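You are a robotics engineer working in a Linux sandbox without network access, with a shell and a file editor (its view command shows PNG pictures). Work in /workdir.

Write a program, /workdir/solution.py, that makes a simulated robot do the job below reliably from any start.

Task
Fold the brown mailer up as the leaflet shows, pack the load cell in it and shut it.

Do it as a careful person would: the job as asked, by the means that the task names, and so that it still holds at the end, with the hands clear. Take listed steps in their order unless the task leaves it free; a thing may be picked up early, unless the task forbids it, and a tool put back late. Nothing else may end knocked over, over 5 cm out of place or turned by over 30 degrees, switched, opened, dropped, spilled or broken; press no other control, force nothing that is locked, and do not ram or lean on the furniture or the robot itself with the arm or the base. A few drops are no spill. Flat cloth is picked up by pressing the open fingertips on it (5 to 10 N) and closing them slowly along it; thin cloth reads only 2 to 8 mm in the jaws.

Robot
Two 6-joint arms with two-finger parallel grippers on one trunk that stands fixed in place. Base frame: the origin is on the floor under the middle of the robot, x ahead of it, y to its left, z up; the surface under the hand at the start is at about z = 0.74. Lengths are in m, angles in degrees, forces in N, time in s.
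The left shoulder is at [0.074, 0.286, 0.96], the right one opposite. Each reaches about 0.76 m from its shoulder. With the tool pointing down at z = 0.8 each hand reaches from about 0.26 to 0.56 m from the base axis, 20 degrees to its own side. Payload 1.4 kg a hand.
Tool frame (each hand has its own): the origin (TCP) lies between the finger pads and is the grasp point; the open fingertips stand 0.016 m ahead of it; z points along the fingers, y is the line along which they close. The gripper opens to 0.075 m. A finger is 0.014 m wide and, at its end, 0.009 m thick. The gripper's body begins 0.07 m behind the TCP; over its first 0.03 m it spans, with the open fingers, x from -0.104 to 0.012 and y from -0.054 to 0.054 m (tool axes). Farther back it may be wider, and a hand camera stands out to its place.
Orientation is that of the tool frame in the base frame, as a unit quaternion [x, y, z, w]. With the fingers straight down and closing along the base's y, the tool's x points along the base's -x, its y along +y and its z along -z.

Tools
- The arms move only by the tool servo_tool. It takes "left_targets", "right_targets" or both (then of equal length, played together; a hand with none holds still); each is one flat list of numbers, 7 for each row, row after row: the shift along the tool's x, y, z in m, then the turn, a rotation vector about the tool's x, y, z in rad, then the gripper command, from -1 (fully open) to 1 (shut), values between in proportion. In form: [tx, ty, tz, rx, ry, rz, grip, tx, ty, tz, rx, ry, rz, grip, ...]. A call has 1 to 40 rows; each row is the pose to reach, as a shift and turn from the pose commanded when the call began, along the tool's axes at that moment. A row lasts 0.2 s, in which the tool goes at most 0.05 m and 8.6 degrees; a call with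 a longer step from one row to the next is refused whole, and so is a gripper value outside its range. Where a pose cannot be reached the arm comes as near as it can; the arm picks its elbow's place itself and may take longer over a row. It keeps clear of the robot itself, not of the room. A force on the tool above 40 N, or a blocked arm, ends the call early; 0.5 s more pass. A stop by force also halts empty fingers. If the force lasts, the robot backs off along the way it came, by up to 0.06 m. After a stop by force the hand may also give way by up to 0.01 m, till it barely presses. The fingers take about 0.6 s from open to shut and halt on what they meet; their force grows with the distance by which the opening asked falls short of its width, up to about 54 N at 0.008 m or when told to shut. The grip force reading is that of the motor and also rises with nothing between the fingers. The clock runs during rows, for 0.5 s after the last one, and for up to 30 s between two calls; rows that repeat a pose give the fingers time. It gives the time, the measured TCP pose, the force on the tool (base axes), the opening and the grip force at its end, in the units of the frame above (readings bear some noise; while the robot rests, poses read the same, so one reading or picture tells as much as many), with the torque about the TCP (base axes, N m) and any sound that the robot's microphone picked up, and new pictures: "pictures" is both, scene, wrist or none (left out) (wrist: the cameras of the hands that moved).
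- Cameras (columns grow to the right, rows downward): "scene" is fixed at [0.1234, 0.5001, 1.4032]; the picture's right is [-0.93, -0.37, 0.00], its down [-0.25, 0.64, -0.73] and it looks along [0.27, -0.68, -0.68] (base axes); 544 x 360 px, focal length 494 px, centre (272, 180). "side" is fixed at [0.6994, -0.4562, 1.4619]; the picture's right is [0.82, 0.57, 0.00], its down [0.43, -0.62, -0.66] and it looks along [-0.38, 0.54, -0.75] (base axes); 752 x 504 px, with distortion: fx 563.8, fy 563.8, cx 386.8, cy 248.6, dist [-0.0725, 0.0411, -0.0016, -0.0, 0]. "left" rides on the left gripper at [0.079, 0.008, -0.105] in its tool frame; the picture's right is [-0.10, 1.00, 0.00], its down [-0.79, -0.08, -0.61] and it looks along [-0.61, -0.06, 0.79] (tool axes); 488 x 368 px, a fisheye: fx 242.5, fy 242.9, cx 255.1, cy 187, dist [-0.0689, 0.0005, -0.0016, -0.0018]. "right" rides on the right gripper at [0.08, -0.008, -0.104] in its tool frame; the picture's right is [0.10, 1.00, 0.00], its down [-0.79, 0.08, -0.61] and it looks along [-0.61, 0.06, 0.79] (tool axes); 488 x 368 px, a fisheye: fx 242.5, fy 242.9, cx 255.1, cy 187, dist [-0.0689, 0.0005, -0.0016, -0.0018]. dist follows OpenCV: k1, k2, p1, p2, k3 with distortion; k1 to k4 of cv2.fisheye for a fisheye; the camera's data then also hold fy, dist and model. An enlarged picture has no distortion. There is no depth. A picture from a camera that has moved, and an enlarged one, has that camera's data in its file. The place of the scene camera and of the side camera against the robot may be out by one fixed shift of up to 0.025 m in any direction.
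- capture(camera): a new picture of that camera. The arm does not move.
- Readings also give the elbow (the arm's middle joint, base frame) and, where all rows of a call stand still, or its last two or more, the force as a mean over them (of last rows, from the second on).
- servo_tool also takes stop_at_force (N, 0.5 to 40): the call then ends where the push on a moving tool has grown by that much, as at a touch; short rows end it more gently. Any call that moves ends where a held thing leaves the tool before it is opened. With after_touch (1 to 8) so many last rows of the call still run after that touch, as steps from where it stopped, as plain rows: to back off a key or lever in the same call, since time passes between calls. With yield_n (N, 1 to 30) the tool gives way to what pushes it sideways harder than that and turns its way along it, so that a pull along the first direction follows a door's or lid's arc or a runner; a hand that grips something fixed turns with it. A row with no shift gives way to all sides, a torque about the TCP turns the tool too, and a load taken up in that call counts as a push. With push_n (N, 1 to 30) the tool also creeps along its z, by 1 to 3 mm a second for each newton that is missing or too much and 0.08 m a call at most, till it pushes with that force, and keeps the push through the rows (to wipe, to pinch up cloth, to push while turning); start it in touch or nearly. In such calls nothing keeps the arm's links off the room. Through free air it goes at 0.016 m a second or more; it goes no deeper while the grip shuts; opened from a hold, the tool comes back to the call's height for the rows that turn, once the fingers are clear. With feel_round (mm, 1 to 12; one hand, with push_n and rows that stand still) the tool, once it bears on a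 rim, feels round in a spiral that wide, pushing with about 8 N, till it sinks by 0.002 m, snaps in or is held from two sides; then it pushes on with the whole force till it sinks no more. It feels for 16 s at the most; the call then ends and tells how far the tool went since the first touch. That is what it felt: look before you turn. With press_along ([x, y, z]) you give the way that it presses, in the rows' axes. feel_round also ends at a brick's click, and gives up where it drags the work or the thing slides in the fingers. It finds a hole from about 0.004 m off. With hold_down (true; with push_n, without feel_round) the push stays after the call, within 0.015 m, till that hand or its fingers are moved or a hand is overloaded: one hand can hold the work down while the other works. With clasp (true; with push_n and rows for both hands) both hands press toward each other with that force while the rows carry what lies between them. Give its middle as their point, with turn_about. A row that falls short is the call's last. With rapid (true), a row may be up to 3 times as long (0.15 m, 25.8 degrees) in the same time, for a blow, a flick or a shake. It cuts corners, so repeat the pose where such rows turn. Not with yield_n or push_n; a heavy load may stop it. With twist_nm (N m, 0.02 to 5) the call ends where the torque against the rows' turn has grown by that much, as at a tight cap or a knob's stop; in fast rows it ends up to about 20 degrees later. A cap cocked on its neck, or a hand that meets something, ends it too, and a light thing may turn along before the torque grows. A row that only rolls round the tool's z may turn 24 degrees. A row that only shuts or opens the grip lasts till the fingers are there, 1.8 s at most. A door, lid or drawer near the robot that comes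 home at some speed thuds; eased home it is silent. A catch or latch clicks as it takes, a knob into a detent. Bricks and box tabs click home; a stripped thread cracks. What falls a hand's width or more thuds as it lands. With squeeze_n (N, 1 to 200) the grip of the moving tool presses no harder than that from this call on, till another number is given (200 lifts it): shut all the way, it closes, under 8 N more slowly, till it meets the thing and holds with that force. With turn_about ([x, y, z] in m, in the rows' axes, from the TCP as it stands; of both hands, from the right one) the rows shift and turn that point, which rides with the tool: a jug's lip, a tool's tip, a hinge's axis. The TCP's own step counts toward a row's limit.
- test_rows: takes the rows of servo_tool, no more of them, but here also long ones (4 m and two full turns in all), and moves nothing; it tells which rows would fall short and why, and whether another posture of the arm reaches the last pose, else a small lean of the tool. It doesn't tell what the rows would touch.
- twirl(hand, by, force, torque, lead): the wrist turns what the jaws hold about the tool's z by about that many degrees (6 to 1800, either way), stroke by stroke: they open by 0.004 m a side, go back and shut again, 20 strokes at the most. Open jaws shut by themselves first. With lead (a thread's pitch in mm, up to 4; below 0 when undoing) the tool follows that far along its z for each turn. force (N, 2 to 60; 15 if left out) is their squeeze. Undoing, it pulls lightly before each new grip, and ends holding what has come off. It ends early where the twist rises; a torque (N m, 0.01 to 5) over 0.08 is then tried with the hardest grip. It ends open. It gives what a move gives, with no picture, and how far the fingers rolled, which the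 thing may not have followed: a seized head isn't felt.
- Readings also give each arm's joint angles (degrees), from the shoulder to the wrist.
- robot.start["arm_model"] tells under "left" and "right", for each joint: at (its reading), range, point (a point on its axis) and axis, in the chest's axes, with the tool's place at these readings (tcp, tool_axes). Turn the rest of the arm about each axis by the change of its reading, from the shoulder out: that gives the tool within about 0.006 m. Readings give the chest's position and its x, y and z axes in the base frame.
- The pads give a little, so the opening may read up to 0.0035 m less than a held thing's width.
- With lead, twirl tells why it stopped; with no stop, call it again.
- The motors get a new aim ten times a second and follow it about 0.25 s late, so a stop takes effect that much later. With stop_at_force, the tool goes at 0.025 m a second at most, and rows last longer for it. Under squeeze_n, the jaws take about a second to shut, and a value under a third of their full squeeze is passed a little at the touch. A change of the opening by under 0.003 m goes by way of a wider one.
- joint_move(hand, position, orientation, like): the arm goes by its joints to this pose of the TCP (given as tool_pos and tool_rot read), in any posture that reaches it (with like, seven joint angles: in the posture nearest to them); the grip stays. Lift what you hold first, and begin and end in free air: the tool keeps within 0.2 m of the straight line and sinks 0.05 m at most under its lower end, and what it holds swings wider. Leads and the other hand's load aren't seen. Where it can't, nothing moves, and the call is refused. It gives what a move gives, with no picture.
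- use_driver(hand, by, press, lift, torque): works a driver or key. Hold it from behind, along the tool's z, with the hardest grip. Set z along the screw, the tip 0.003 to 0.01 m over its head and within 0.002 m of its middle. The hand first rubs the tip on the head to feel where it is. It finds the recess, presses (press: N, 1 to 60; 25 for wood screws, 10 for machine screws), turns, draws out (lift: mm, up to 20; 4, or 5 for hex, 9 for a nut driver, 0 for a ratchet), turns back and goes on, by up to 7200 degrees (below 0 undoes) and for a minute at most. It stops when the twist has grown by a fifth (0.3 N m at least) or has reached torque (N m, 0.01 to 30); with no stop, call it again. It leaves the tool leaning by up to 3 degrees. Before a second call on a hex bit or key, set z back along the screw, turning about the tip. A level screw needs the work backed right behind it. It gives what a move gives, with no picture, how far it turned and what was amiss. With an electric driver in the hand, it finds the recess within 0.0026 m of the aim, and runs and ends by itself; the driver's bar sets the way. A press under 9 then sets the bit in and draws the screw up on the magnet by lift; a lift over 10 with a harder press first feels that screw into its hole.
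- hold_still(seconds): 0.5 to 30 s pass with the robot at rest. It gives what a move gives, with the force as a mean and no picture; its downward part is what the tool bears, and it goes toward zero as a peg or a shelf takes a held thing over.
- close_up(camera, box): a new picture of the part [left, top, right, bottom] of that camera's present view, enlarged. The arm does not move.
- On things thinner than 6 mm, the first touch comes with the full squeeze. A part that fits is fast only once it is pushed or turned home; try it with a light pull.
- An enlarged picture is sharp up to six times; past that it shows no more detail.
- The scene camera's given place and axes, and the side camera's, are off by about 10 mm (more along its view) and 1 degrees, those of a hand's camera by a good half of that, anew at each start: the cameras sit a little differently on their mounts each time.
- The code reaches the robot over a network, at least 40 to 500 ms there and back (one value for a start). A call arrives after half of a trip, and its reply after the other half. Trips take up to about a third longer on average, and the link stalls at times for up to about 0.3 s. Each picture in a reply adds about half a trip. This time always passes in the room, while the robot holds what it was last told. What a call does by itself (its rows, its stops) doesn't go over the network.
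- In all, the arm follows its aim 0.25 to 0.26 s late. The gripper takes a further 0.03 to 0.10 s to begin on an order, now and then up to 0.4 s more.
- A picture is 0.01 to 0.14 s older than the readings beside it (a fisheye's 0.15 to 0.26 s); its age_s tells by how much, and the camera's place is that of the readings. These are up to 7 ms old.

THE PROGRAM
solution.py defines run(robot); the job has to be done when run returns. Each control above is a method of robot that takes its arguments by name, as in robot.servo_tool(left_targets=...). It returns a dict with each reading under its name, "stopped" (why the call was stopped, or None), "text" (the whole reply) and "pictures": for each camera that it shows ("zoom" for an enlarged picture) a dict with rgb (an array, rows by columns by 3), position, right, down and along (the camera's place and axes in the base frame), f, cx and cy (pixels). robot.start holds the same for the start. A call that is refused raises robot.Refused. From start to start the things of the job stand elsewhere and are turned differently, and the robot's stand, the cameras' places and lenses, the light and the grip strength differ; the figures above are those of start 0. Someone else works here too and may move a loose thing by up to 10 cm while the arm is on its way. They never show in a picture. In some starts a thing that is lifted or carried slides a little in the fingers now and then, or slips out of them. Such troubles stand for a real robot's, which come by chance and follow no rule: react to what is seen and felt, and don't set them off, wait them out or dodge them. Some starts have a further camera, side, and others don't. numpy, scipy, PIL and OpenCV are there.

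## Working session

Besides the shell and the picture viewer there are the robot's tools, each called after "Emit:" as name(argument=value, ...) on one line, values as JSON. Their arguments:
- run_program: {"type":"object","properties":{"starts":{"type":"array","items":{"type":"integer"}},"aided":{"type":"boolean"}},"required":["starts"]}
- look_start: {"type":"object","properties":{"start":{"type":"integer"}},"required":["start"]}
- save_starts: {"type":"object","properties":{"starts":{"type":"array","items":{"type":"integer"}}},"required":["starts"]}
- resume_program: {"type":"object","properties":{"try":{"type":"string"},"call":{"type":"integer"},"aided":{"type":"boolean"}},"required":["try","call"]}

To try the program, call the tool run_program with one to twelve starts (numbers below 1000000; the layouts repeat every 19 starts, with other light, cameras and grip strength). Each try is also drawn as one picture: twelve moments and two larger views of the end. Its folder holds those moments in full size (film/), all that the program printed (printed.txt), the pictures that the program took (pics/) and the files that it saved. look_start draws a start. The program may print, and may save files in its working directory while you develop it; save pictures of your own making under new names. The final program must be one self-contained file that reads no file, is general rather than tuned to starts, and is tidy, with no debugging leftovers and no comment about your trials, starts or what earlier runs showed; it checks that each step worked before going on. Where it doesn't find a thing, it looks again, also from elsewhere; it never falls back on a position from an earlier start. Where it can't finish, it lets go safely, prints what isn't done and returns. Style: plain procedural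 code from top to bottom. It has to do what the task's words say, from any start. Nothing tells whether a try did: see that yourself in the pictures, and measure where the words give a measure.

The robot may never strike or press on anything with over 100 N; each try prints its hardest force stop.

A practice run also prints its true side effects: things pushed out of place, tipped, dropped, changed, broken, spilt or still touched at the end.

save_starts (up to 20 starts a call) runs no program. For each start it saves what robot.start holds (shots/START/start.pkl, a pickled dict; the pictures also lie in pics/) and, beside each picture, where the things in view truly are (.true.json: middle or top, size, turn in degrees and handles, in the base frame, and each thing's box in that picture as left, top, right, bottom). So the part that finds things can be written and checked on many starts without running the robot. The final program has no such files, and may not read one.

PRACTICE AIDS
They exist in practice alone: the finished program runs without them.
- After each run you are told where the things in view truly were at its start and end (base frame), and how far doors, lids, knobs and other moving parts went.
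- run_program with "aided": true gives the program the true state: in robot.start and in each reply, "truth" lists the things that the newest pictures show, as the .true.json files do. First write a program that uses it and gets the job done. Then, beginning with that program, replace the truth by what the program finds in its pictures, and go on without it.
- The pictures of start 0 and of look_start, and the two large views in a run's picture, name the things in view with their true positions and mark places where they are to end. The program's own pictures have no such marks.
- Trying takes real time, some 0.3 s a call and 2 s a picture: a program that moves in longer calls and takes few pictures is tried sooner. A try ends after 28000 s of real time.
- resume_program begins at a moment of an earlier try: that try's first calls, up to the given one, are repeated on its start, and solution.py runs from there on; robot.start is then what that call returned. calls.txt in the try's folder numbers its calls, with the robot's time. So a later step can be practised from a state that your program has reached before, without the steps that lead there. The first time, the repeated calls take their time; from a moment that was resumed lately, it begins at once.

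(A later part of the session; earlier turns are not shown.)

```bash
cd /workdir; cat src/p3.py
```

```text
# ---------------------------------------------------------------- key poses

END = np.array([0, 0, 17.5])        # between the fingertips
X, Y, Z = np.eye(3)
FLOOR_PLAN = on_table(0, 0, 0)
NUDGES = [spin(2 * unit(np.array(axis))) for axis in product((-1, 0, 1), repeat=3)]
DETOURS = [(0, 0, 0), (0, 0, 35), (0, 40, 15), (-40, 0, 20), (0, 0, 80), (0, 80, 40), (-50, 50, 60)]
DECK = np.array([[0, 0, 860]]), np.array([[207, 410, 25]])      # the robot's own deck, as a box
DECK_EDGES = np.array(list(product([207], range(-410, 411, 20), (835, 885))))


def key(place, turn, point=END, gap=0, push=(0, 0, 0), frame=None):
    """A point of the tool at a place in the mailer's frame, with the hand's turn, its gap and its push."""
    return {'frame': S['mailer'] if frame is None else frame, 'place': np.array(place, float), 'turn': turn,
            'point': np.array(point, float), 'gap': gap, 'push': np.array(push, float)}


def key_at(tool, gap):
    return key((0, 0, 0), np.eye(3), (0, 0, 0), gap, frame=tool)


def vary(k, by=(0, 0, 0), **changes):
    return {**k, 'place': k['place'] + by, **changes}


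def eased(k, by=(0, 0, 0), **changes):
    return vary(k, by, push=np.zeros(3), **changes)


def backed(k, distance, up=0):
    return eased(k, up * Z - distance * k['turn'][:, 2])


def tilted(k, pivot, turn, by=(0, 0, 0)):
    """This key, turned about a point of the mailer and shifted."""
    return vary(k, frame=k['frame'] @ pose(pivot - turn @ pivot + by, turn))


def key_pose(k):
    return k['frame'] @ pose(k['place'] - k['turn'] @ k['point'], k['turn'])


def lean(camera, towards, by):
    """Fingers down and the camera at one azimuth; then the hand leant over towards another."""
    return rz(towards) @ ry(by) @ rz(camera - towards) @ rx(180)


def tip(turn, way, gap=0, finger=None):
    """The point of the fingertips that leads that way; with finger, of the finger on that side alone."""
    x, y, _ = np.tanh(8 * turn.T @ way)
    if finger is None:
        return np.array([7 * x, (gap / 2 + 7.5) * y, END[2]])
    return np.array([7 * x, np.sign(turn[:, 1] @ finger) * (gap / 2 + 3.75) + 3.75 * y, END[2]])


def on_panel(name, x, y, angles, off=0):
    """A point of the flat blank's underside, or that far off it, as it lies now; and the way it folds."""
    frame = panel_frames(angles)[name]
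    return apply(frame, [x, y, -CARD / 2 - off]), frame[:3, 2]


def touch(name, x, y, angles, turn, off=0, force=0, gap=0, finger=None):
    place, way = on_panel(name, x, y, angles, off)
    return key(place, turn, tip(turn, way, gap, finger), gap, force * way)


def fingertips(hand, point=END):
    return apply(inv(S['mailer']) @ tool_pose(hand), point)


def joints_for(hand, k):
    """The joint angles to ask for, so that the soft arm comes to this key and pushes as it says; and their margin."""
    q, margin = inverse(hand, key_pose(k))
    if k['push'].any():
        q = q + np.degrees(jacobian(hand, q, k['point']).T @ k['frame'][:3, :3] @ k['push'] / STIFFNESS)
    q = q - S['offsets'][hand]
    return q, min(margin + 3, inverse(hand, forward(hand, q))[1], (q - LIMITS[:, 0]).min(), (LIMITS[:, 1] - q).min())


def command(hand, k):
    """The pose to ask for at this key. At the edge of the arm's reach, the hand is turned as little as will do."""
    for _ in range(12):
        q, margin = joints_for(hand, k)
        if margin > 2:
            return forward(hand, q)
        k = max((vary(k, turn=turn @ k['turn']) for turn in NUDGES), key=lambda trial: joints_for(hand, trial)[1])
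    raise Trouble(f'the {hand} hand cannot reach')


def leeway(hand, k):
    """The least room that the arm has at this key: to its limits, the deck, the table and what stands there."""
    tool, area = key_pose(k), S['area']
    q, margin = joints_for(hand, k)
    if margin < -4:
        return 3 * margin
    corners = hand_corners(tool, k['gap'])
    every, body = corners.reshape(-1, 3), corners[10:].reshape(-1, 3)
    _, y, height = (body - TABLE * Z).T
    beyond_tape = np.maximum(height - 190, (height - (area['tape'] - 50 - y)) / 1.4)
    leaflet = area['far'] + 0.3 * (every[:, 2] - TABLE) - every[:, 0]
    deck = [min(box_distance(hand_corners(there, k['gap']).reshape(-1, 3), *DECK),
                box_distance(apply(inv(there), DECK_EDGES), *hand_boxes(k['gap'])))
            for there in (tool, forward(hand, q))]
    return min(3 * margin, *deck, height.min() + 5, beyond_tape.min() + 10, leaflet.min())


def between_arms(hand, tool, gap):
    """The distance from this arm, with its tool at this pose, to the other arm."""
    other = OTHER[hand]
    arms = [(tool, gap, arm_points(hand, tool)), (tool_pose(other), opening(other), arm_points(other, tool_pose(other)))]
    distances = [norm(arms[0][2][:, None] - arms[1][2], axis=2).min() - 2 * ARM_RADIUS]
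    for (mine, my_gap, _), (theirs, their_gap, balls) in (arms, arms[::-1]):
        corners = hand_corners(theirs, their_gap).reshape(-1, 3)
        distances += [box_distance(apply(inv(mine), corners), *hand_boxes(my_gap)),
                      box_distance(apply(inv(mine), balls), *hand_boxes(my_gap)) - ARM_RADIUS]
    return min(distances)


def room_by_card(k):
    places, _, owners = COARSE_RIM
    card = place_points(placed_panels(inv(key_pose(k)) @ S['mailer'], S['angles']), places, owners)
    return box_distance(card, *hand_boxes(k['gap']))


def room_beside(hand, k):
    """The distance from this key's arm to the other arm, and from its hand to the mailer."""
    return min(room_by_card(k), between_arms(hand, key_pose(k), k['gap']))


def room_for(hand, keys):
    return min(leeway(hand, k) for k in keys)


# ---------------------------------------------------------------- motion

def note(reply):
    S['reply'] = reply
    S['clicked'] |= 'click' in str(reply.get('heard'))
    return reply


def set_aim(hand, aim):
    """Go to this pose by the joints, which also settles what the commanded pose is after a stop."""
    try:
        note(S['robot'].joint_move(hand=hand, position=(aim[:3, 3] / 1000).tolist(),
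                                   orientation=Rotation.from_matrix(aim[:3, :3]).as_quat().tolist()))
        S['aim'][hand] = aim
        S['adrift'].discard(hand)
    except S['robot'].Refused:
        S['aim'][hand] = reading(hand)
        S['adrift'].add(hand)


def play(paths, **options):
    """Run a list of (pose, gap) rows for each hand named."""
    length = max(map(len, paths.values()))
    paths = {hand: rows + rows[-1:] * (length - len(rows)) for hand, rows in paths.items()}
    count, targets = min(length, 40), {}
    for hand, rows in paths.items():
        steps = [(inv(S['aim'][hand]) @ aim, gap) for aim, gap in rows[:count]]
        targets[hand + '_targets'] = [float(x) for step, gap in steps for x in (
            *step[:3, 3] / 1000, *np.radians(spin_of(step[:3, :3])), np.clip(1 - gap / 37.5, -1, 1))]
    try:
        reply = note(S['robot'].servo_tool(pictures='none', **targets, **options))
    except S['robot'].Refused as refusal:
        raise Trouble(f'a move was refused: {refusal}')
    stop = reply['stopped']
    if stop and 'left the tool' not in stop:        # card that gives way in the jaws is told as a lost hold
        for hand in HANDS:
            S['gap'][hand] = opening(hand)
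            set_aim(hand, reading(hand))
        raise Trouble(stop)
    done = int(stop.split('row ')[1].split()[0]) if stop else count
    for hand, rows in paths.items():
        S['aim'][hand], S['gap'][hand] = rows[done - 1]
    for hand in HANDS:
        if stop or any(name.startswith(hand) and 'out of reach' in name for name in reply):
            set_aim(hand, S['aim'][hand])
    done -= bool(stop)
    if done < length:
        return play({hand: rows[done:] for hand, rows in paths.items()}, **options)
    return reply


def straight_rows(hand, keys, step=30, turn=7, hold=0):
    rows, start, gap = [], S['aim'][hand], S['gap'][hand]
    for k in keys:
        goal = command(hand, k)
        shift, swing = goal[:3, 3] - start[:3, 3], spin_of(start[:3, :3].T @ goal[:3, :3])
        count = max(1, int(np.ceil(max(norm(shift) / step, norm(swing) / turn))))
        rows += [(pose(start[:3, 3] + u * shift, start[:3, :3] @ spin(u * swing)), gap + u * (k['gap'] - gap))
                 for u in np.arange(1, count + 1) / count]
        start, gap = goal, k['gap']
    return rows + rows[-1:] * hold


def move(hand, *keys, step=30, turn=7, hold=0, **options):
    return play({hand: straight_rows(hand, keys, step, turn, hold)}, **options)


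def move_both(keys, step=30, turn=7, hold=0, **options):
    return play({hand: straight_rows(hand, [k], step, turn, hold) for hand, k in keys.items()}, **options)


def settle(hand, k, way, **options):
    """Go to this key, and make up for what the joints' friction leaves the hand short of it along one way."""
    asked = k
    for _ in range(3):
        move(hand, asked, hold=2, **options)
        error = (apply(inv(k['frame']) @ tool_pose(hand), k['point']) - k['place']) @ way
        if abs(error) < 2:
            break
        asked = vary(asked, -np.clip(error, -5, 5) * way)


def press_through(hand, keys, forces, steady=None):
    """Go from key to key, pushing harder along each one's way where the hand lags; gives the last lag.

    A key for the other hand makes that one steady the work and push the opposite way.
    """
    forces = list(forces)
    for k in keys:
        while True:
            push = forces[0] * k['way']
            both = {hand: vary(k, push=k['push'] + push)}
            if steady:
                both[OTHER[hand]] = vary(steady, push=steady['push'] - push * [0.8, 0.8, 0])
            move_both(both, step=12, hold=1)
            lag = (k['place'] - fingertips(hand, k['point'])) @ k['way']
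            if lag < 3 or len(forces) == 1:
                break
            forces.pop(0)
    return lag


def travel(hand, k, hold=1, **options):
    """Through free air, with all joints turning evenly; the path is raised or bowed out where it lacks room."""
    start, goal = S['aim'][hand], command(hand, k)
    a, b = inverse(hand, start)[0], inverse(hand, goal)[0]

    def along(u, detour):
        here = forward(hand, a + u * (b - a)) if u < 1 else goal.copy()
        here[2, 3] = max(here[2, 3], start[2, 3] + u * (goal[2, 3] - start[2, 3]))
        here[:3, 3] += min(1, 1.5 * sin(180 * u)) * np.array(detour) * [1, -SIDE[hand], 1]
        return here

    def room(detour):
        keys = [key_at(corrected(hand, along(u, detour)), max(k['gap'], S['gap'][hand]))
                for u in np.linspace(0.1, 0.9, 9)]
        return min(12, *[min(room_beside(hand, there), 2 * leeway(hand, there) - 6) for there in keys])

    detour = DETOURS[0]
    if S['mailer'] is not None and room(detour) < 12:
        detour = max(DETOURS, key=lambda detour: room(detour) - norm(detour) / 30)
    rows, last = [], start
    for u in np.linspace(0, 1, 201):
        here = along(u, detour)
        change = inv(last) @ here
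        if u == 1 or norm(change[:3, 3]) > 36 or np.trace(change[:3, :3]) < 1 + 2 * cos(6.5):
            rows.append((here, k['gap']))
            last = here
    play({hand: rows + rows[-1:] * hold}, **options)
    if hand in S['adrift']:
        set_aim(hand, goal)


def wait(seconds):
    note(S['robot'].hold_still(seconds=seconds))


def park_key(hand):
    return key((280, -360 * SIDE[hand], 250), lean(180, 0, 0), END, 75, frame=FLOOR_PLAN)


def park(hand):
    travel(hand, park_key(hand), 0, squeeze_n=200)


def pinch_shut(hand, k, what, squeeze=45):
    """Close the fingers at this key and make sure that one sheet of card is between them."""
    move(hand, eased(k, gap=0), hold=1, squeeze_n=squeeze)
    if not 0.7 < opening(hand) < 4.5:
        raise Trouble(f'the {hand} hand missed the {what}')


def stand_back():
    """Open the fingers a little, draw them out along their own length and take both hands away."""
    S['holds'].clear()
    for hand in HANDS:
        try:
            k = key_at(tool_pose(hand), min(opening(hand) + 20, 75))
            if k['frame'][2, 3] < TABLE + 190:
                move(hand, k, hold=2, squeeze_n=200)
                out = backed(k, 60)
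                move(hand, out, step=15)
                move(hand, vary(out, k['frame'][2, :3] * 60))
            park(hand)
        except Trouble:
            set_aim(hand, key_pose(park_key(hand)))


# ---------------------------------------------------------------- looking

def towards_shoulder(hand, place):
    return azimuth(shoulder(hand)[:2] - place[:2])


def sight_keys(hand, target, options, least=25):
    """Of these (camera, towards, by, distance), those from which the hand can look at a place on the table."""
    home = towards_shoulder(hand, target)
    for camera, towards, by, distance in options:
        point = S['mounts'][hand][:3, 3] + distance * np.array([-sin(22), 0, cos(22)])
        k = key(target - TABLE * Z, lean(home + camera, home + towards, by), point, 75, frame=FLOOR_PLAN)
        if leeway(hand, k) > least and (S['mailer'] is None or room_beside(hand, k) > 35):
            yield k


def glance(hand):
    return make_view(hand, S['robot'].capture(camera=hand)['pictures'][hand])


def snapshot(hand, k):
    travel(hand, k, 2, squeeze_n=200)
    return glance(hand)


def expect(spread, **angles):
    """Note the angles that creases should now have, and how far off they may be."""
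    S['angles'].update(angles)
    S['unsure'].update(dict.fromkeys(angles, spread))


def suspect(*states):
    """Note other states, as crease angles, in which the mailer may be found."""
    S['maybe'] = states


def fit_mailer(view, slack):
    """The share of the silhouette that agrees, the pose and the crease angles that suit this view best."""
    loose = ('front', 'back', 'lid', 'flap', 'outerL', 'outerR', 'wingL', 'wingR')
    spreads = {**{name: 5 for name in loose if S['angles'][name]}, **S['unsure']}
    fits = [rough_fit(view, S['mailer'], {**S['angles'], **state}, spreads, slack) for state in ({}, *S['maybe'])]
    _, frame, angles = max(fits, key=lambda fit: fit[0])
    frame, angles, share = fine_fit(view, frame, angles, list(spreads))
    return share, on_table(*planar(frame)), angles


def look(hand, slack=10):
    """Measure the mailer's pose and its doubtful creases with this hand's camera; in doubt, from elsewhere too."""
    s, seen, fits = SIDE[hand], [], []
    target = apply(S['mailer'], [0, 10, 35 if S['angles']['back'] > 30 else 0])
    options = [(s * camera, s * towards, by, distance) for distance in (280, 330, 390)
               for camera, towards in ((40, 10), (10, 10), (40, 40), (-30, -10), (-70, 0), (80, 0))
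               for by in (12, 25, 0, 40)]
    for k in sight_keys(hand, target, options):
        if all(norm(key_pose(k)[:3, 3] - place) > 45 for place in seen):
            seen.append(key_pose(k)[:3, 3])
            view = snapshot(hand, k)
            fits.append((*fit_mailer(view, slack), view))
            if fits[-1][0] < 0.6:
                fits.append((*fit_mailer(view, 40), view))
            if fits[-1][0] > 0.86 - 0.06 * len(seen) or len(seen) == 3:
                break
    share, frame, angles, view = max(fits, key=lambda fit: fit[0], default=(0, None, None, None))
    if share < 0.6:
        raise Trouble('the mailer cannot be made out')
    S.update(mailer=frame, angles=angles, unsure={}, maybe=())
    return view


def survey():
    """Raise the hands, and find the blank and the free part of the table."""
    for hand in HANDS:
        k = key_at(reading(hand), 75)
        move(hand, backed(k, max(TABLE + 250 - k['frame'][2, 3], 0)))
        park(hand)
        set_aim(hand, S['aim'][hand])
    for inwards, by in ((60, 0), (170, 10), (120, 25)):
        views = [snapshot(hand, vary(park_key(hand), (3 * by, SIDE[hand] * inwards, 0), turn=lean(180, 180, by)))
                 for hand in HANDS]
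        S['area'] = find_work_area(views)
        frame, share = max(map(find_blank, views), key=lambda found: found[1]) if S['area'] else (None, 0)
        if share > 0.55:
            S['mailer'] = frame
            return
    raise Trouble('the blank is not in sight')


def spread_out(hand, keys, count):
    """So many of these keys, as unlike in the arm's joints as can be, in an order that keeps moves short."""
    joints = np.array([inverse(hand, key_pose(k))[0] for k in keys]) * [2, 2, 2, 1, 1, 0.6]
    chosen = [0]
    while len(chosen) < min(count, len(keys)):
        chosen.append(norm(joints[:, None] - joints[chosen], axis=2).min(1).argmax())
    return [keys[i] for i in sorted(chosen, key=lambda i: joints[i, 5])]


def find_fingertip(grey, guess):
    left, top = np.round(guess).astype(int) - [30, 32]
    window = cv2.resize(grey[top:top + 80, left:left + 60], None, fx=4, fy=4, interpolation=cv2.INTER_CUBIC)
    threshold = (np.percentile(window[-40:], 15) + np.percentile(window[:100], 40)) / 2
    _, labels, stats, _ = cv2.connectedComponentsWithStats(np.uint8(window < threshold))
    rows, columns = np.nonzero(labels == 1 + stats[1:, cv2.CC_STAT_AREA].argmax())
    return np.array([columns[rows < rows.min() + 6].mean() + 0.5, rows.min() + 0.5]) / 4 - 0.5 + [left, top]


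def solve_calibration(sightings):
    """Joint offsets and camera mounts with which all views agree on one blank that lies on the table."""
    open_tips = np.array([[5, -38.5, 16], [5, 38.5, 16]])
    lenses, tips = {view['hand']: view['lens'] for view, _ in sightings}, {}
    for hand in HANDS:
        grey = np.median([view['grey'] for view, _ in sightings if view['hand'] == hand], 0)
        guesses = project(lenses[hand], apply(inv(S['stated mounts'][hand]), open_tips))
        tips[hand] = np.array([find_fingertip(grey, guess) for guess in guesses])
    spread = np.array([30, 30, 6] + ([2] * 6 + [6, 6, 9] + [0.6] * 3) * 2)

    def unpack(v):
        parts = dict(zip(HANDS, v[3:].reshape(2, 12)))
        return (S['mailer'] @ pose([v[0], v[1], 0], rz(v[2])), {hand: parts[hand][:6] for hand in HANDS},
                {hand: S['stated mounts'][hand] @ twist(parts[hand][6:]) for hand in HANDS})

    def residuals(v):
        frame, offsets, mounts = unpack(v)
        errors = []
        for view, seen in sightings:
            tool = forward(view['hand'], view['joints'] + offsets[view['hand']])
            error, end = tool @ mounts[view['hand']] @ seen @ inv(frame), apply(tool, END)
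            errors += [*(apply(error, end) - end), *spin_of(error[:3, :3]) * 4]
        for hand in HANDS:
            errors += list(3 * (project(lenses[hand], apply(inv(mounts[hand]), open_tips)) - tips[hand]).ravel())
        return np.r_[errors, 0.7 * v / spread]

    result = least_squares(residuals, np.zeros(27), loss='soft_l1', f_scale=1.5, x_scale=spread)
    return *unpack(result.x), abs(result.fun[:6 * len(sightings)]).max()


def calibrate():
    """Use the flat blank as a target, to learn how far joints and cameras are from what they read."""
    options = [(towards + camera, towards, by, distance) for distance, camera, towards, by in
               product((260, 320), (0, -50, 50), (0, -45, 45), (10, -5, 25, 40))]
    sightings = []
    for hand, count in (('left', 6), ('right', 6), ('left', 1)):
        park(OTHER[hand])
        keys = list(sight_keys(hand, apply(S['mailer'], [0, 35, 0]), options))
        for k in spread_out(hand, keys, count) if keys else []:
            view = snapshot(hand, k)
            frame, _, share = fine_fit(view, find_blank(view)[0], {}, [], level=False)
            if share > 0.75:
                sightings.append((view, inv(camera_pose(view)) @ frame))
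                S['mailer'] = on_table(*planar(frame))
    views = [view for view, _ in sightings]
    if any(sum(view['hand'] == hand for view in views) < 4 for hand in HANDS):
        raise Trouble('too few good views of the blank')
    frame, offsets, mounts, worst = solve_calibration(sightings)
    if worst > 8:
        raise Trouble('the views of the blank do not agree')
    S.update(mailer=frame, offsets=offsets, mounts=mounts)
    S['area'] = find_work_area(views) or S['area']
    S['cell'] = find_disc(views, cell_ground(), CELL_HEIGHT)[0]


def cell_ground():
    area, xs, ys = S['area'], GRID[:, 0, 0], GRID[0, :, 1]
    return GRID[(xs > area['near'] - 30) & (xs < area['far'] + 20)][:, (ys > area['tape'] - 190) & (ys < area['left'] + 30)]


def cell_seen_near(view, place, within, least=0.6):
    """Whether this view shows the cell's top so near to a place; if so, the cell's place is brought up to date."""
    reach = within + 42
    grid = place + np.mgrid[-reach:reach + 1, -reach:reach + 1].transpose(1, 2, 0)
    spot, score = find_disc([view], grid, CELL_HEIGHT)
    found = score > least and norm(spot - place) < within
    if found:
        S['cell'] = spot
    return found


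def look_for_cell(hand):
    """Find the cell's top from close by; if it is not where it was, search the table and look again."""
    options = [(camera, 0, by, distance) for distance in (230, 290, 350) for by in (0, 12, 25, 40)
               for camera in (45, -45, 0, 90, -90)]
    middle = np.array([(S['area']['near'] + S['area']['far']) / 2, S['area']['tape'] + 60])
    for overview in (False, False, True, False):
        place = middle if overview else S['cell']
        k = next(sight_keys(hand, np.r_[place, TABLE + CELL_HEIGHT], options[40:] if overview else options), None)
        if k:
            view = snapshot(hand, k)
            if cell_seen_near(view, place, 25):
                return
            S['cell'] = find_disc([view], cell_ground(), CELL_HEIGHT)[0]
    raise Trouble('the load cell is not in sight')
```

```bash
cd /workdir; sed -n 1,470p src/p4.py
```

```text
# ---------------------------------------------------------------- making room

def outline_on_table(frame):
    places, _, owners = COARSE_RIM
    points = place_points(placed_panels(frame, S['angles']), places, owners)
    return points[points[:, 2] < TABLE + 70, :2]


def kept_clear(frame):
    """The nearest pose at which the mailer lies on the table, clear of the leaflet, the tape and the cell."""
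    area, frame = S['area'], frame.copy()
    for _ in range(40):
        outline = outline_on_table(frame)
        push = np.array([min(area['far'] - 15 - outline[:, 0].max(), 0),
                         max(area['tape'] - 20 - outline[:, 1].min(), 0)], float)
        push += [max(area['near'] + 70 - frame[0, 3], 0), min(area['left'] - 70 - frame[1, 3], 0)]
        push += unit(frame[:2, 3] - S['cell']) * max(55 - norm(outline - S['cell'], axis=1).min(), 0)
        if norm(push) < 1:
            break
        frame[:2, 3] += unit(push) * min(norm(push), 10)
    return frame


def cell_key(place, turn, gap, load=0):
    return key(place, turn, (0, 0, 2), gap, load * Z, FLOOR_PLAN)


def cell_turns(hand, end, headings):
    """The hand's turns for picking the cell up and for setting it down: alike in lean, so that it stays level."""
    start = np.r_[S['cell'], 23]

    def room(place, turn):
        keys = [cell_key(place + up * Z, turn, 66) for up in (0, 50, 100)]
        return min(15, room_for(hand, keys), *[room_by_card(k) + 12 for k in keys[1:]])

    def option(place, choices, by):
        return max(((room(place, turn), turn) for turn in (lean(a, a, by) for a in choices)), key=lambda pair: pair[0])

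    around = towards_shoulder(hand, start) + np.array([0, 25, -25, 50, -50, 80, -80])
    plans = [(option(start, around, by), option(end, headings, by)) for by in (38, 45, 30, 22, 52, 15, 5)]
    (_, pick), (_, drop) = max(plans, key=lambda plan: min(plan[0][0], plan[1][0]))
    return pick, drop


def pick_cell(hand, end, headings):
    """Grip the cell, after a last look from just above it; gives that key and the turn for setting it down."""
    for _ in range(4):
        pick, drop = cell_turns(hand, end, headings)
        k = cell_key([*S['cell'], 23], pick, 75)
        travel(hand, vary(k, 100 * Z), squeeze_n=200)
        move(hand, vary(k, 62 * Z), hold=2)
        if cell_seen_near(glance(hand), S['cell'], 14, least=0.5):
            k = cell_key([*S['cell'], 23], pick, 75)
            move(hand, vary(k, 35 * Z), k, step=12, hold=1)
            move(hand, vary(k, gap=0), hold=2, squeeze_n=30)
            if 46 < opening(hand) < 66:
                return vary(k, gap=0), drop
            move(hand, k, hold=2, squeeze_n=200)
        move(hand, vary(k, 100 * Z))
        look_for_cell(hand)
    raise Trouble('the load cell was missed')


def carry_cell(hand, route, headings):
    """Take the cell along these places of its foot; at the last one, the hand leans to one of the headings."""
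    route = np.array(route) + 23 * Z
    k, drop = pick_cell(hand, route[-1], headings)
    k, down = vary(k, push=CELL_WEIGHT * Z), cell_key(route[-1], drop, 0, CELL_WEIGHT)
    swing = spin_of(drop @ k['turn'].T)
    crossing = [vary(k, u * (route[0] - k['place']) + (1 - u) * 20 * Z, turn=spin(u * swing) @ k['turn'])
                for u in np.linspace(0, 1, 6)]
    entering = [vary(down, place=place) for place in route[1:-1]] + [vary(down, 12 * Z)]
    for keys in (crossing, entering, [down, eased(down)]):
        move(hand, *keys, step=20 if keys is crossing else 12, hold=1)
        S['cell'] = apply(tool_pose(hand), down['point'])[:2]
        if opening(hand) < 46:
            raise Trouble('the load cell slipped out')
    down = eased(down, gap=min(opening(hand) + 12, 75))
    move(hand, down, hold=1, squeeze_n=200)
    move(hand, backed(down, 24, 25), backed(down, 24, 80), step=15)


def set_cell_aside():
    """Stand the cell in the far corner by the tape, unless it is out of the way already."""
    park('left')
    look_for_cell('right')
    area, (x, y) = S['area'], S['cell']
    corner = np.array([min(area['far'] - 55, 600), area['tape']])
    if x < corner[0] - 25 or y > corner[1] + 25:
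        outline = outline_on_table(S['mailer'])
        spots = [corner + shift for shift in ((0, 0), (0, -20), (-20, -20), (0, -40), (-30, -40))]
        spot = max(spots, key=lambda spot: min(norm(outline - spot, axis=1).min(), 45))
        carry_cell('right', [(*spot, 20), (*spot, 0)], towards_shoulder('right', spot) + np.array([0, 25, -25]))
        look_for_cell('right')
    park('right')


# ---------------------------------------------------------------- the front wall

def heel_key(stance, y, by, gap, push, span=None):
    """The rear finger on the card at y, and the hand rolled back about it."""
    x, camera, aside = stance
    turn = lean(camera, 90, by) @ ry(aside)
    point = (-7 * np.sign(aside), np.sign(turn[1, 1]) * ((span or gap) / 2 + 7.5), END[2])
    return key((x, y, CARD), turn, point, gap, push)


def lever_plan(frame):
    """The room to lever the front wall up, with the best hand and its stance: place, camera's side and lean."""
    def room(hand, stance):
        keys = [heel_key(stance, y, by, 62, -20 * Z) for y, by in ((-30, -3), (-44, 28), (-17, 28))]
        keys = [vary(k, frame=frame) for k in keys + [eased(keys[0], 70 * Z)]]
        return min(room_for(hand, keys), 30) - (abs(stance[0]) + abs(stance[2])) / 15

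    stances = product((15, -15, 45, -45), (0, 180), (0, 15, -15, 28, -28))
    return max((room(*plan), plan) for plan in product(HANDS, stances))


def slide_within_reach():
    """Drag the flat blank with the closed fingertips to a place where its front wall can be worked."""
    start = S['mailer']
    frames = [kept_clear(pose([x, y, 0]) @ start) for x in range(-120, 121, 40) for y in range(-120, 121, 60)]
    goal = max(frames, key=lambda frame: lever_plan(frame)[0] - norm(frame[:3, 3] - start[:3, 3]) / 25)
    way = (inv(start) @ goal)[:3, 3]

    def stroke(hand, camera, by):
        home = towards_shoulder(hand, start[:3, 3]) - planar(start)[2]
        turn = lean(home + camera, home, by)
        k = key((0, 35, CARD), turn, tip(turn, -Z), push=-5 * Z)
        return eased(k, 70 * Z), k, vary(k, way)

    plan = max(product(HANDS, (0, 60, -60, 100, -100), (10, -10, 25)),
               key=lambda plan: min(room_for(plan[0], stroke(*plan)), 25))
    hand, (above, first, last) = plan[0], stroke(*plan)
    park(OTHER[hand])
    travel(hand, above)
    move(hand, eased(first, 8 * Z))
    move(hand, eased(first), first, step=8, hold=1)
    press_through(hand, [vary(last, way=unit(way))], (1.5, 2.5, 3.5, 4.5, 5.5))
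    here = vary(last, place=fingertips(hand, last['point']) * [1, 1, 0] + CARD * Z)
    move(hand, here, eased(here), eased(here, 70 * Z), step=20)
    S['mailer'] = start @ pose(here['place'] - first['place'])
    look(hand, 25)


def wedge_edge(hand, stance, gaps):
    """Squeeze the flat front wall's edge against a finger on its crease, and roll back to lift it."""
    k = vary(heel_key(stance, -48, -3.2, 62, 0 * Z, 23), -0.9 * Z)
    travel(hand, vary(k, 60 * Z))
    move(hand, vary(k, 8 * Z), hold=1)
    move(hand, k, vary(k, push=-22 * Z), step=8, hold=1)
    move(hand, vary(k, push=-22 * Z, gap=gaps[0]), hold=1, squeeze_n=20)
    edge = fingertips(hand, k['point'] * [1, -opening(hand) / 38, 1])[1]
    keys = [heel_key(stance, edge + max(gap, 42) + 7.5, by, gap, (0, 1, by / 9 - 22), max(gap, 42))
            for by, gap in zip((0, 4, 9, 15, 22, 28, 34), gaps[1:] + gaps[-1:] * 3)]
    expect(12, front=15)
    keys = keys[:5] + [k for k in keys[5:] if leeway(hand, k) > 9]
    move(hand, *keys, hold=1)
    k = vary(keys[-1], push=-4 * Z, gap=opening(hand) + 12)
    move(hand, k, eased(k, (0, -4, 10)))
    move(hand, *[eased(heel_key(stance, k['place'][1] + y, by, k['gap'], 0 * Z, 42), z * Z)
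                 for y, z, by in ((-4, 40, 20), (10, 70, 8))], squeeze_n=200)


def lever_wall(hand, stance):
    """With one finger on the base and the other pressed on the raised edge, roll back as far as the arm can."""
    def edge(angle):
        return on_panel('front', 0, -92.4, {'front': angle})[0] - CARD * Z

    _, y, height = edge(S['angles']['front'])
    heel, keys = y + 73, []
    for angle in np.arange(S['angles']['front'], 113, 6):
        _, y, z = edge(angle) - heel * Y
        span = np.sqrt(y * y + z * z - height ** 2) - 7.5
        by = azimuth([-y, z]) - azimuth([span + 7.5, height])
        k = heel_key(stance, heel, by, span - 8, (0, 2, -15), span)
        if by > 42 or by > 15 and leeway(hand, k) < 6:
            break
        keys.append(k)
        bent, rolled = angle, by
    k = heel_key(stance, heel, 0, 75, -15 * Z)
    travel(hand, eased(k, 75 * Z))
    move(hand, eased(k, 45 * Z), hold=1)
    move(hand, eased(k, 7 * Z), step=12)
    move(hand, eased(k), k, step=8)
    expect(16, front=0.5 * bent)
    move(hand, vary(keys[0], gap=keys[-1]['gap']), hold=1, squeeze_n=10)
    move(hand, *[vary(k, gap=keys[-1]['gap']) for k in keys[1:]], hold=2)
    move(hand, heel_key(stance, heel, rolled, min(opening(hand) + 8, 75), -12 * Z), hold=1)
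    k = heel_key(stance, heel, rolled, 75, -4 * Z)
    move(hand, k, eased(k, 4 * Z), step=10)
    move(hand, *[eased(heel_key(stance, heel, by, 75, 0 * Z), shift)
                 for by, shift in ((rolled / 2, (0, -4, 35)), (0, 80 * Z))], squeeze_n=200)


def raise_front_wall():
    """Lever the front wall up until it stays steep enough to be pinched from above."""
    wedges = [(50, 47, 44, 41, 39), (46, 46, 42, 39, 39), (44, 44, 44, 40, 40)]
    looker, wanted = None, 12
    for _ in range(18):
        if looker and S['angles']['front'] > 42:
            return
        room, (hand, stance) = lever_plan(S['mailer'])
        if room < wanted and looker:
            slide_within_reach()
            looker, wanted = 'either', wanted - 6
        elif looker != hand:
            park(OTHER[hand])
            look(hand)
            looker = hand
        elif S['angles']['front'] < 8:
            wedge_edge(hand, stance, wedges[0])
            wedges.append(wedges.pop(0))
            look(hand)
        else:
            lever_wall(hand, stance)
            look(hand)
    raise Trouble('the front wall does not come up')


# ---------------------------------------------------------------- holding the mailer by its front wall

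def wall_key(grasp, angle, gap=0, force=0, facing=None):
    """Fingers astride the front wall at (x, y) of the blank, tilted along it; facing turns the hand alone."""
    x, y, tilt, side = grasp
    frame = panel_frames({'front': angle if facing is None else facing})['front']
    along, across = frame[:3, :3] @ rz(90 + tilt)[:, 0], side * frame[:3, 2]
    return key(on_panel('front', x, y, {'front': angle}, -CARD / 2)[0],
               np.stack([np.cross(across, along), across, along], 1), END, gap, -force * Z)


def grip_wall(hand, grasp, facing):
    now = S['angles']['front']
    k = wall_key(grasp, now, 30 + 0.5 * max(facing - now - 15, 0), facing=facing)
    travel(hand, backed(k, 50, 50))
    move(hand, backed(k, 30, 10), hold=1)
    move(hand, k, step=8, hold=1)
    pinch_shut(hand, k, 'front wall')


def carry_plan(goal):
    """The hand and grasp that take the mailer farthest towards the goal, and the keys of that way."""
    start, now = planar(S['mailer']), S['angles']['front']
    change = planar(goal) - start
    short = wrap(change[2])
    grasps = [(x, -66, 0, side) for x in (22, -22) for side in (1, -1)]
    grasps += [(s * x, y, s * tilt, -s) for x, y, tilt in ((28, -72, 25), (31, -80, 45)) for s in (1, -1)]
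    best = (-np.inf, None)
    for turn in [short] + [short - 360 * np.sign(short)] * int(abs(short) > 140):
        frames = [kept_clear(on_table(*start + u * np.r_[change[:2], turn])) for u in np.linspace(0, 1, 13)]
        for hand, grasp in product(HANDS, grasps):
            facings = [a for a in now + np.array([10, 20, 30, 40]) if room_for(
                hand, [backed(wall_key(grasp, now, 40, facing=a), *off) for off in ((0, 0), (50, 50))]) > 8]
            keys = []
            for frame in frames if facings else []:
                options = (vary(wall_key(grasp, a, force=1), frame=frame) for a in (88, 78, 98, 68))
                k = next((k for k in options if room_for(hand, [k, backed(k, 60)]) > 8), None)
                if k is None:
                    break
                keys.append(k)
            if keys:
                left = (13 - len(keys)) / 12
                score = -(abs(turn) + norm(change[:2])) * left - 0.1 * (abs(grasp[2]) + facings[0] + abs(turn))
                if score > best[0]:
                    best = (score, (hand, grasp, facings[0], keys))
    if best[1] is None:
        raise Trouble('no hand reaches the front wall')
    return best[1]


def lies_at(goal, within):
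    error = planar(goal) - planar(S['mailer'])
    return norm(error[:2]) < within and abs(wrap(error[2])) < within / 3


def carry_to(goal):
    """Slide the mailer to this pose by its front wall, taking a new grip where a wrist runs out of turn."""
    looker, goal = None, kept_clear(goal)
    for _ in range(8):
        if lies_at(goal, 22):
            return
        hand, grasp, facing, keys = carry_plan(goal)
        if hand != looker:
            park(OTHER[hand])
            look(hand)
            looker = hand
            continue
        rest = S['angles']['front']
        grip_wall(hand, grasp, facing)
        move(hand, wall_key(grasp, facing, force=2), *keys, step=20, turn=6, hold=1)
        S['mailer'] = keys[-1]['frame']
        options = (wall_key(grasp, a) for a in rest + np.array([5, 15, 25]))
        k = next((k for k in options if room_for(hand, [k, backed(k, 60)]) > 8), eased(keys[-1]))
        move(hand, k, turn=5)
        k = vary(k, -5 * Y, gap=44)
        move(hand, k, step=2, squeeze_n=200)
        move(hand, backed(k, 60))
        expect(8, front=max(rest, 53))
        look(hand, 14)
    raise Trouble('the mailer does not come to its place')


def carry_to_bench():
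    """Bring the mailer within reach of both hands, with room for the right one beside it."""
    area = S['area']
    carry_to(on_table(np.clip(area['far'] - 130, 403, 415), max(area['tape'] + 260, 40), -89))
    S['bench'] = S['mailer']


def side_grasp(hand, y=-80):
    return 31 * SIDE[hand], y, 48 * SIDE[hand], -SIDE[hand]


def let_go(hand):
    """Take this hand off the front wall; one that nothing else holds is first eased back."""
    if hand in S['holds']:
        k = eased(S['holds'].pop(hand))
        if not S['holds'] and not side_is_locked('left'):
            k = tilted(k, -44 * Y, rx(17))
            expect(12, front=62)
        move(hand, k, turn=4, hold=1)
        k = vary(k, gap=22)
        move(hand, k, squeeze_n=200)
        move(hand, backed(k, 25), backed(k, 50, 40), backed(k, 70, 90))


def hold_front(hand, y=-80):
    """Have this hand, leaning to its own side, hold the front wall upright; the other one lets go of it."""
    if hand not in S['holds']:
        if not S['holds']:
            park(OTHER[hand])
        look(hand)
        grasp = side_grasp(hand, y)
        grip_wall(hand, grasp, min(max(S['angles']['front'] + 6, 65), 90))
        S['holds'][hand] = None
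        let_go(OTHER[hand])
        if S['clicked'] and S['angles']['front'] < 80:
            move(hand, wall_key(grasp, 75, force=7), wall_key(grasp, 102, force=8), step=8, turn=4, hold=3)
        if not lies_at(S['bench'], 30):
            move(hand, wall_key(grasp, 90, force=1), step=8, turn=4)
            S['mailer'] = S['bench']
        S['holds'][hand] = wall_key(grasp, 90, force=3)
        move(hand, S['holds'][hand], step=8, turn=4, hold=2)
        expect(4, front=90)


# ---------------------------------------------------------------- the back wall

def behind_lid(radius, angle):
    return key((0, 44 + radius * cos(angle), radius * sin(angle)), lean(180, 90, 62), (0, -7.5, END[2]))


def get_under_lid():
    """Tip the blank up by its front wall, and put the left fingers under the lid's end."""
    under, grasp, rest = lean(180, 90, 50), (-22, -66, 0, 1), S['angles']['front']
    travel('left', key((0, 262, 90), under))
    move('left', key((0, 262, 12), under))
    grip_wall('right', grasp, rest + 8)
    move('right', wall_key(grasp, rest), vary(wall_key(grasp, 30), 18 * Z),
         vary(wall_key(grasp, min(rest - 22, 30)), 36 * Z), turn=4, hold=2)
    move('left', key((0, 192, 14), under), step=20, hold=1)
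    k = wall_key(grasp, rest - 8)
    move('right', vary(k, 10 * Z), k, step=8, turn=4, hold=1)
    k = vary(k, gap=30)
    move('right', k, hold=1, squeeze_n=200)
    move('right', backed(k, 40), backed(k, 55, 25), hold=1)


def crease_back_wall():
    """While the right hand pins the base, swing the lid over and press the wall well beyond upright."""
    turn, start = lean(180, -90, 40), S['angles']['back']
    press = key((0, -22, CARD), turn, tip(turn, -Z), 0, -20 * Z)
    if start < 15:
        get_under_lid()
    else:
        travel('left', behind_lid(215, start - 8))
        move('left', behind_lid(190, start - 12), behind_lid(149, start - 12))
    travel('right', eased(press, (0, -10, 90)))
    move('right', eased(press, 25 * Z), hold=1)
    move('right', eased(press), press, step=8, hold=1)
    swing = [behind_lid(150.5 - angle / 8, angle) for angle in (12, 25, 40, 55, 70, 85, 100, 112) if angle > start - 12]
    down = [behind_lid(*spot) for spot in ((139, 100), (140, 85), (138, 70), (120, 66), (90, 63), (60, 58), (42, 54))]
    over = [touch('back', 0, 86, {'back': angle}, lean(180, 90, by), force=force) for angle, by, force in
            ((70, 60, 2), (85, 55, 3), (100, 50, 3.5), (110, 45, 4), (120, 40, 4), (128, 35, 4))]
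    flat = [vary(touch('back', 0, 86, {'back': angle}, lean(180, 90, by)), push=np.array([0, -1, -7]))
            for angle, by in ((128, 35), (141, 30))]
    move('left', *swing, step=15, hold=1)
    move('left', *down, *over, flat[0], step=15, hold=1)
    move('right', eased(press), backed(press, 110), vary(backed(press, 110), -80 * Y), step=20)
    move('left', flat[1], step=6, hold=1)
    wait(5)
    move('left', *[eased(k) for k in (over + flat)[::-1]], backed(over[0], 110), step=15)
    park('left')
    expect(10, front=S['angles']['front'], lid=2)
    expect(28, back=80)


def raise_back_wall():
    for _ in range(4):
        if S['angles']['back'] < 45:
            carry_to(on_table(415, np.clip(S['area']['tape'] + 140, 0, 60), 5))
            park('left')
            look('right')
        crease_back_wall()
        look('right')
        if S['angles']['back'] > 76:
            return
    raise Trouble('the back wall does not stay up')


# ---------------------------------------------------------------- ears and side walls

def side_lean(hand, camera, towards, by):
    """As lean, with the azimuths meant for the right hand and mirrored for the left."""
    return lean(camera, towards, by) if SIDE[hand] > 0 else lean(180 - camera, 180 - towards, by)


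def fold_ear(hand, wall):
    s, name = SIDE[hand], wall + 'ear' + TAG[hand]

    def at(angle, slant, off=0, force=0):
        if wall == 'front':
            y, turn = -63, side_lean(hand, -20, -20, 46)
        else:
            y, turn = 68, side_lean(hand, np.interp(angle, [0, 50], [-75 + slant / 2, -100]),
                                    np.interp(angle, [10, 60], [slant, -60]), 52)
        return touch(name, s * 99, y, {**S['angles'], name: angle}, turn, off, force)

    off = 12 if wall == 'front' else 18
    slant = max((0, -12, -24, -34), key=lambda slant: min(leeway(hand, at(0, slant, off)), 12))
    start, keys = at(0, slant, off), [at(angle, slant, force=1.5) for angle in np.linspace(10, 155, 9)]
    travel(hand, vary(start, (s * 50, 0, 80)))
    move(hand, vary(start, (s * 30, 0, 8)), start)
    move(hand, *keys, step=12, hold=6)
    move(hand, *[eased(k) for k in keys[:2:-2]], eased(keys[3], (s * 40, 0, 40)), eased(keys[3], (s * 50, 0, 80)))
    expect(34, **{name: 82})


def fold_ears(hand):
    hold_front(OTHER[hand])
    look(hand)
    for _ in range(3):
        walls = [wall for wall in ('back', 'front') if S['angles'][wall + 'ear' + TAG[hand]] < 60]
        if not walls:
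            return
        for wall in walls:
            fold_ear(hand, wall)
        look(hand, 5)
    raise Trouble(f'the {hand} ears do not stay in')


def side_turn(hand, outwards, forwards):
    """Fingers closing across the side wall, the hand leant outwards and to the front."""
    return rx(forwards) @ ry(SIDE[hand] * outwards) @ lean(-90, 0, 0)


def side_names(hand):
    return [name + TAG[hand] for name in ('outer', 'top', 'inner')]


def roll_keys(hand):
    """The inner finger takes the side flap up and over; the outer one comes to lie behind the outer wall."""
    s, keys = SIDE[hand], []
    for *bends, outwards, gap, force in (
            (15, 3, 2, 55, 0, 1), (35, 5, 3, 55, 0, 1), (55, 6, 4, 50, 0, 1), (75, 8, 5, 45, 0, 1),
            (90, 12, 8, 40, 10, 2), (90, 35, 10, 40, 30, 3), (90, 60, 10, 40, 45, 3),
            (90, 85, 10, 40, None, 3), (90, 100, 12, 38, None, 4)):
        angles, turn = dict(zip(side_names(hand), bends)), side_turn(hand, outwards, min(10 + bends[0] / 4, 30))
        place, way = on_panel('inner' + TAG[hand], s * 162, -6, angles)
        if gap is None:
```

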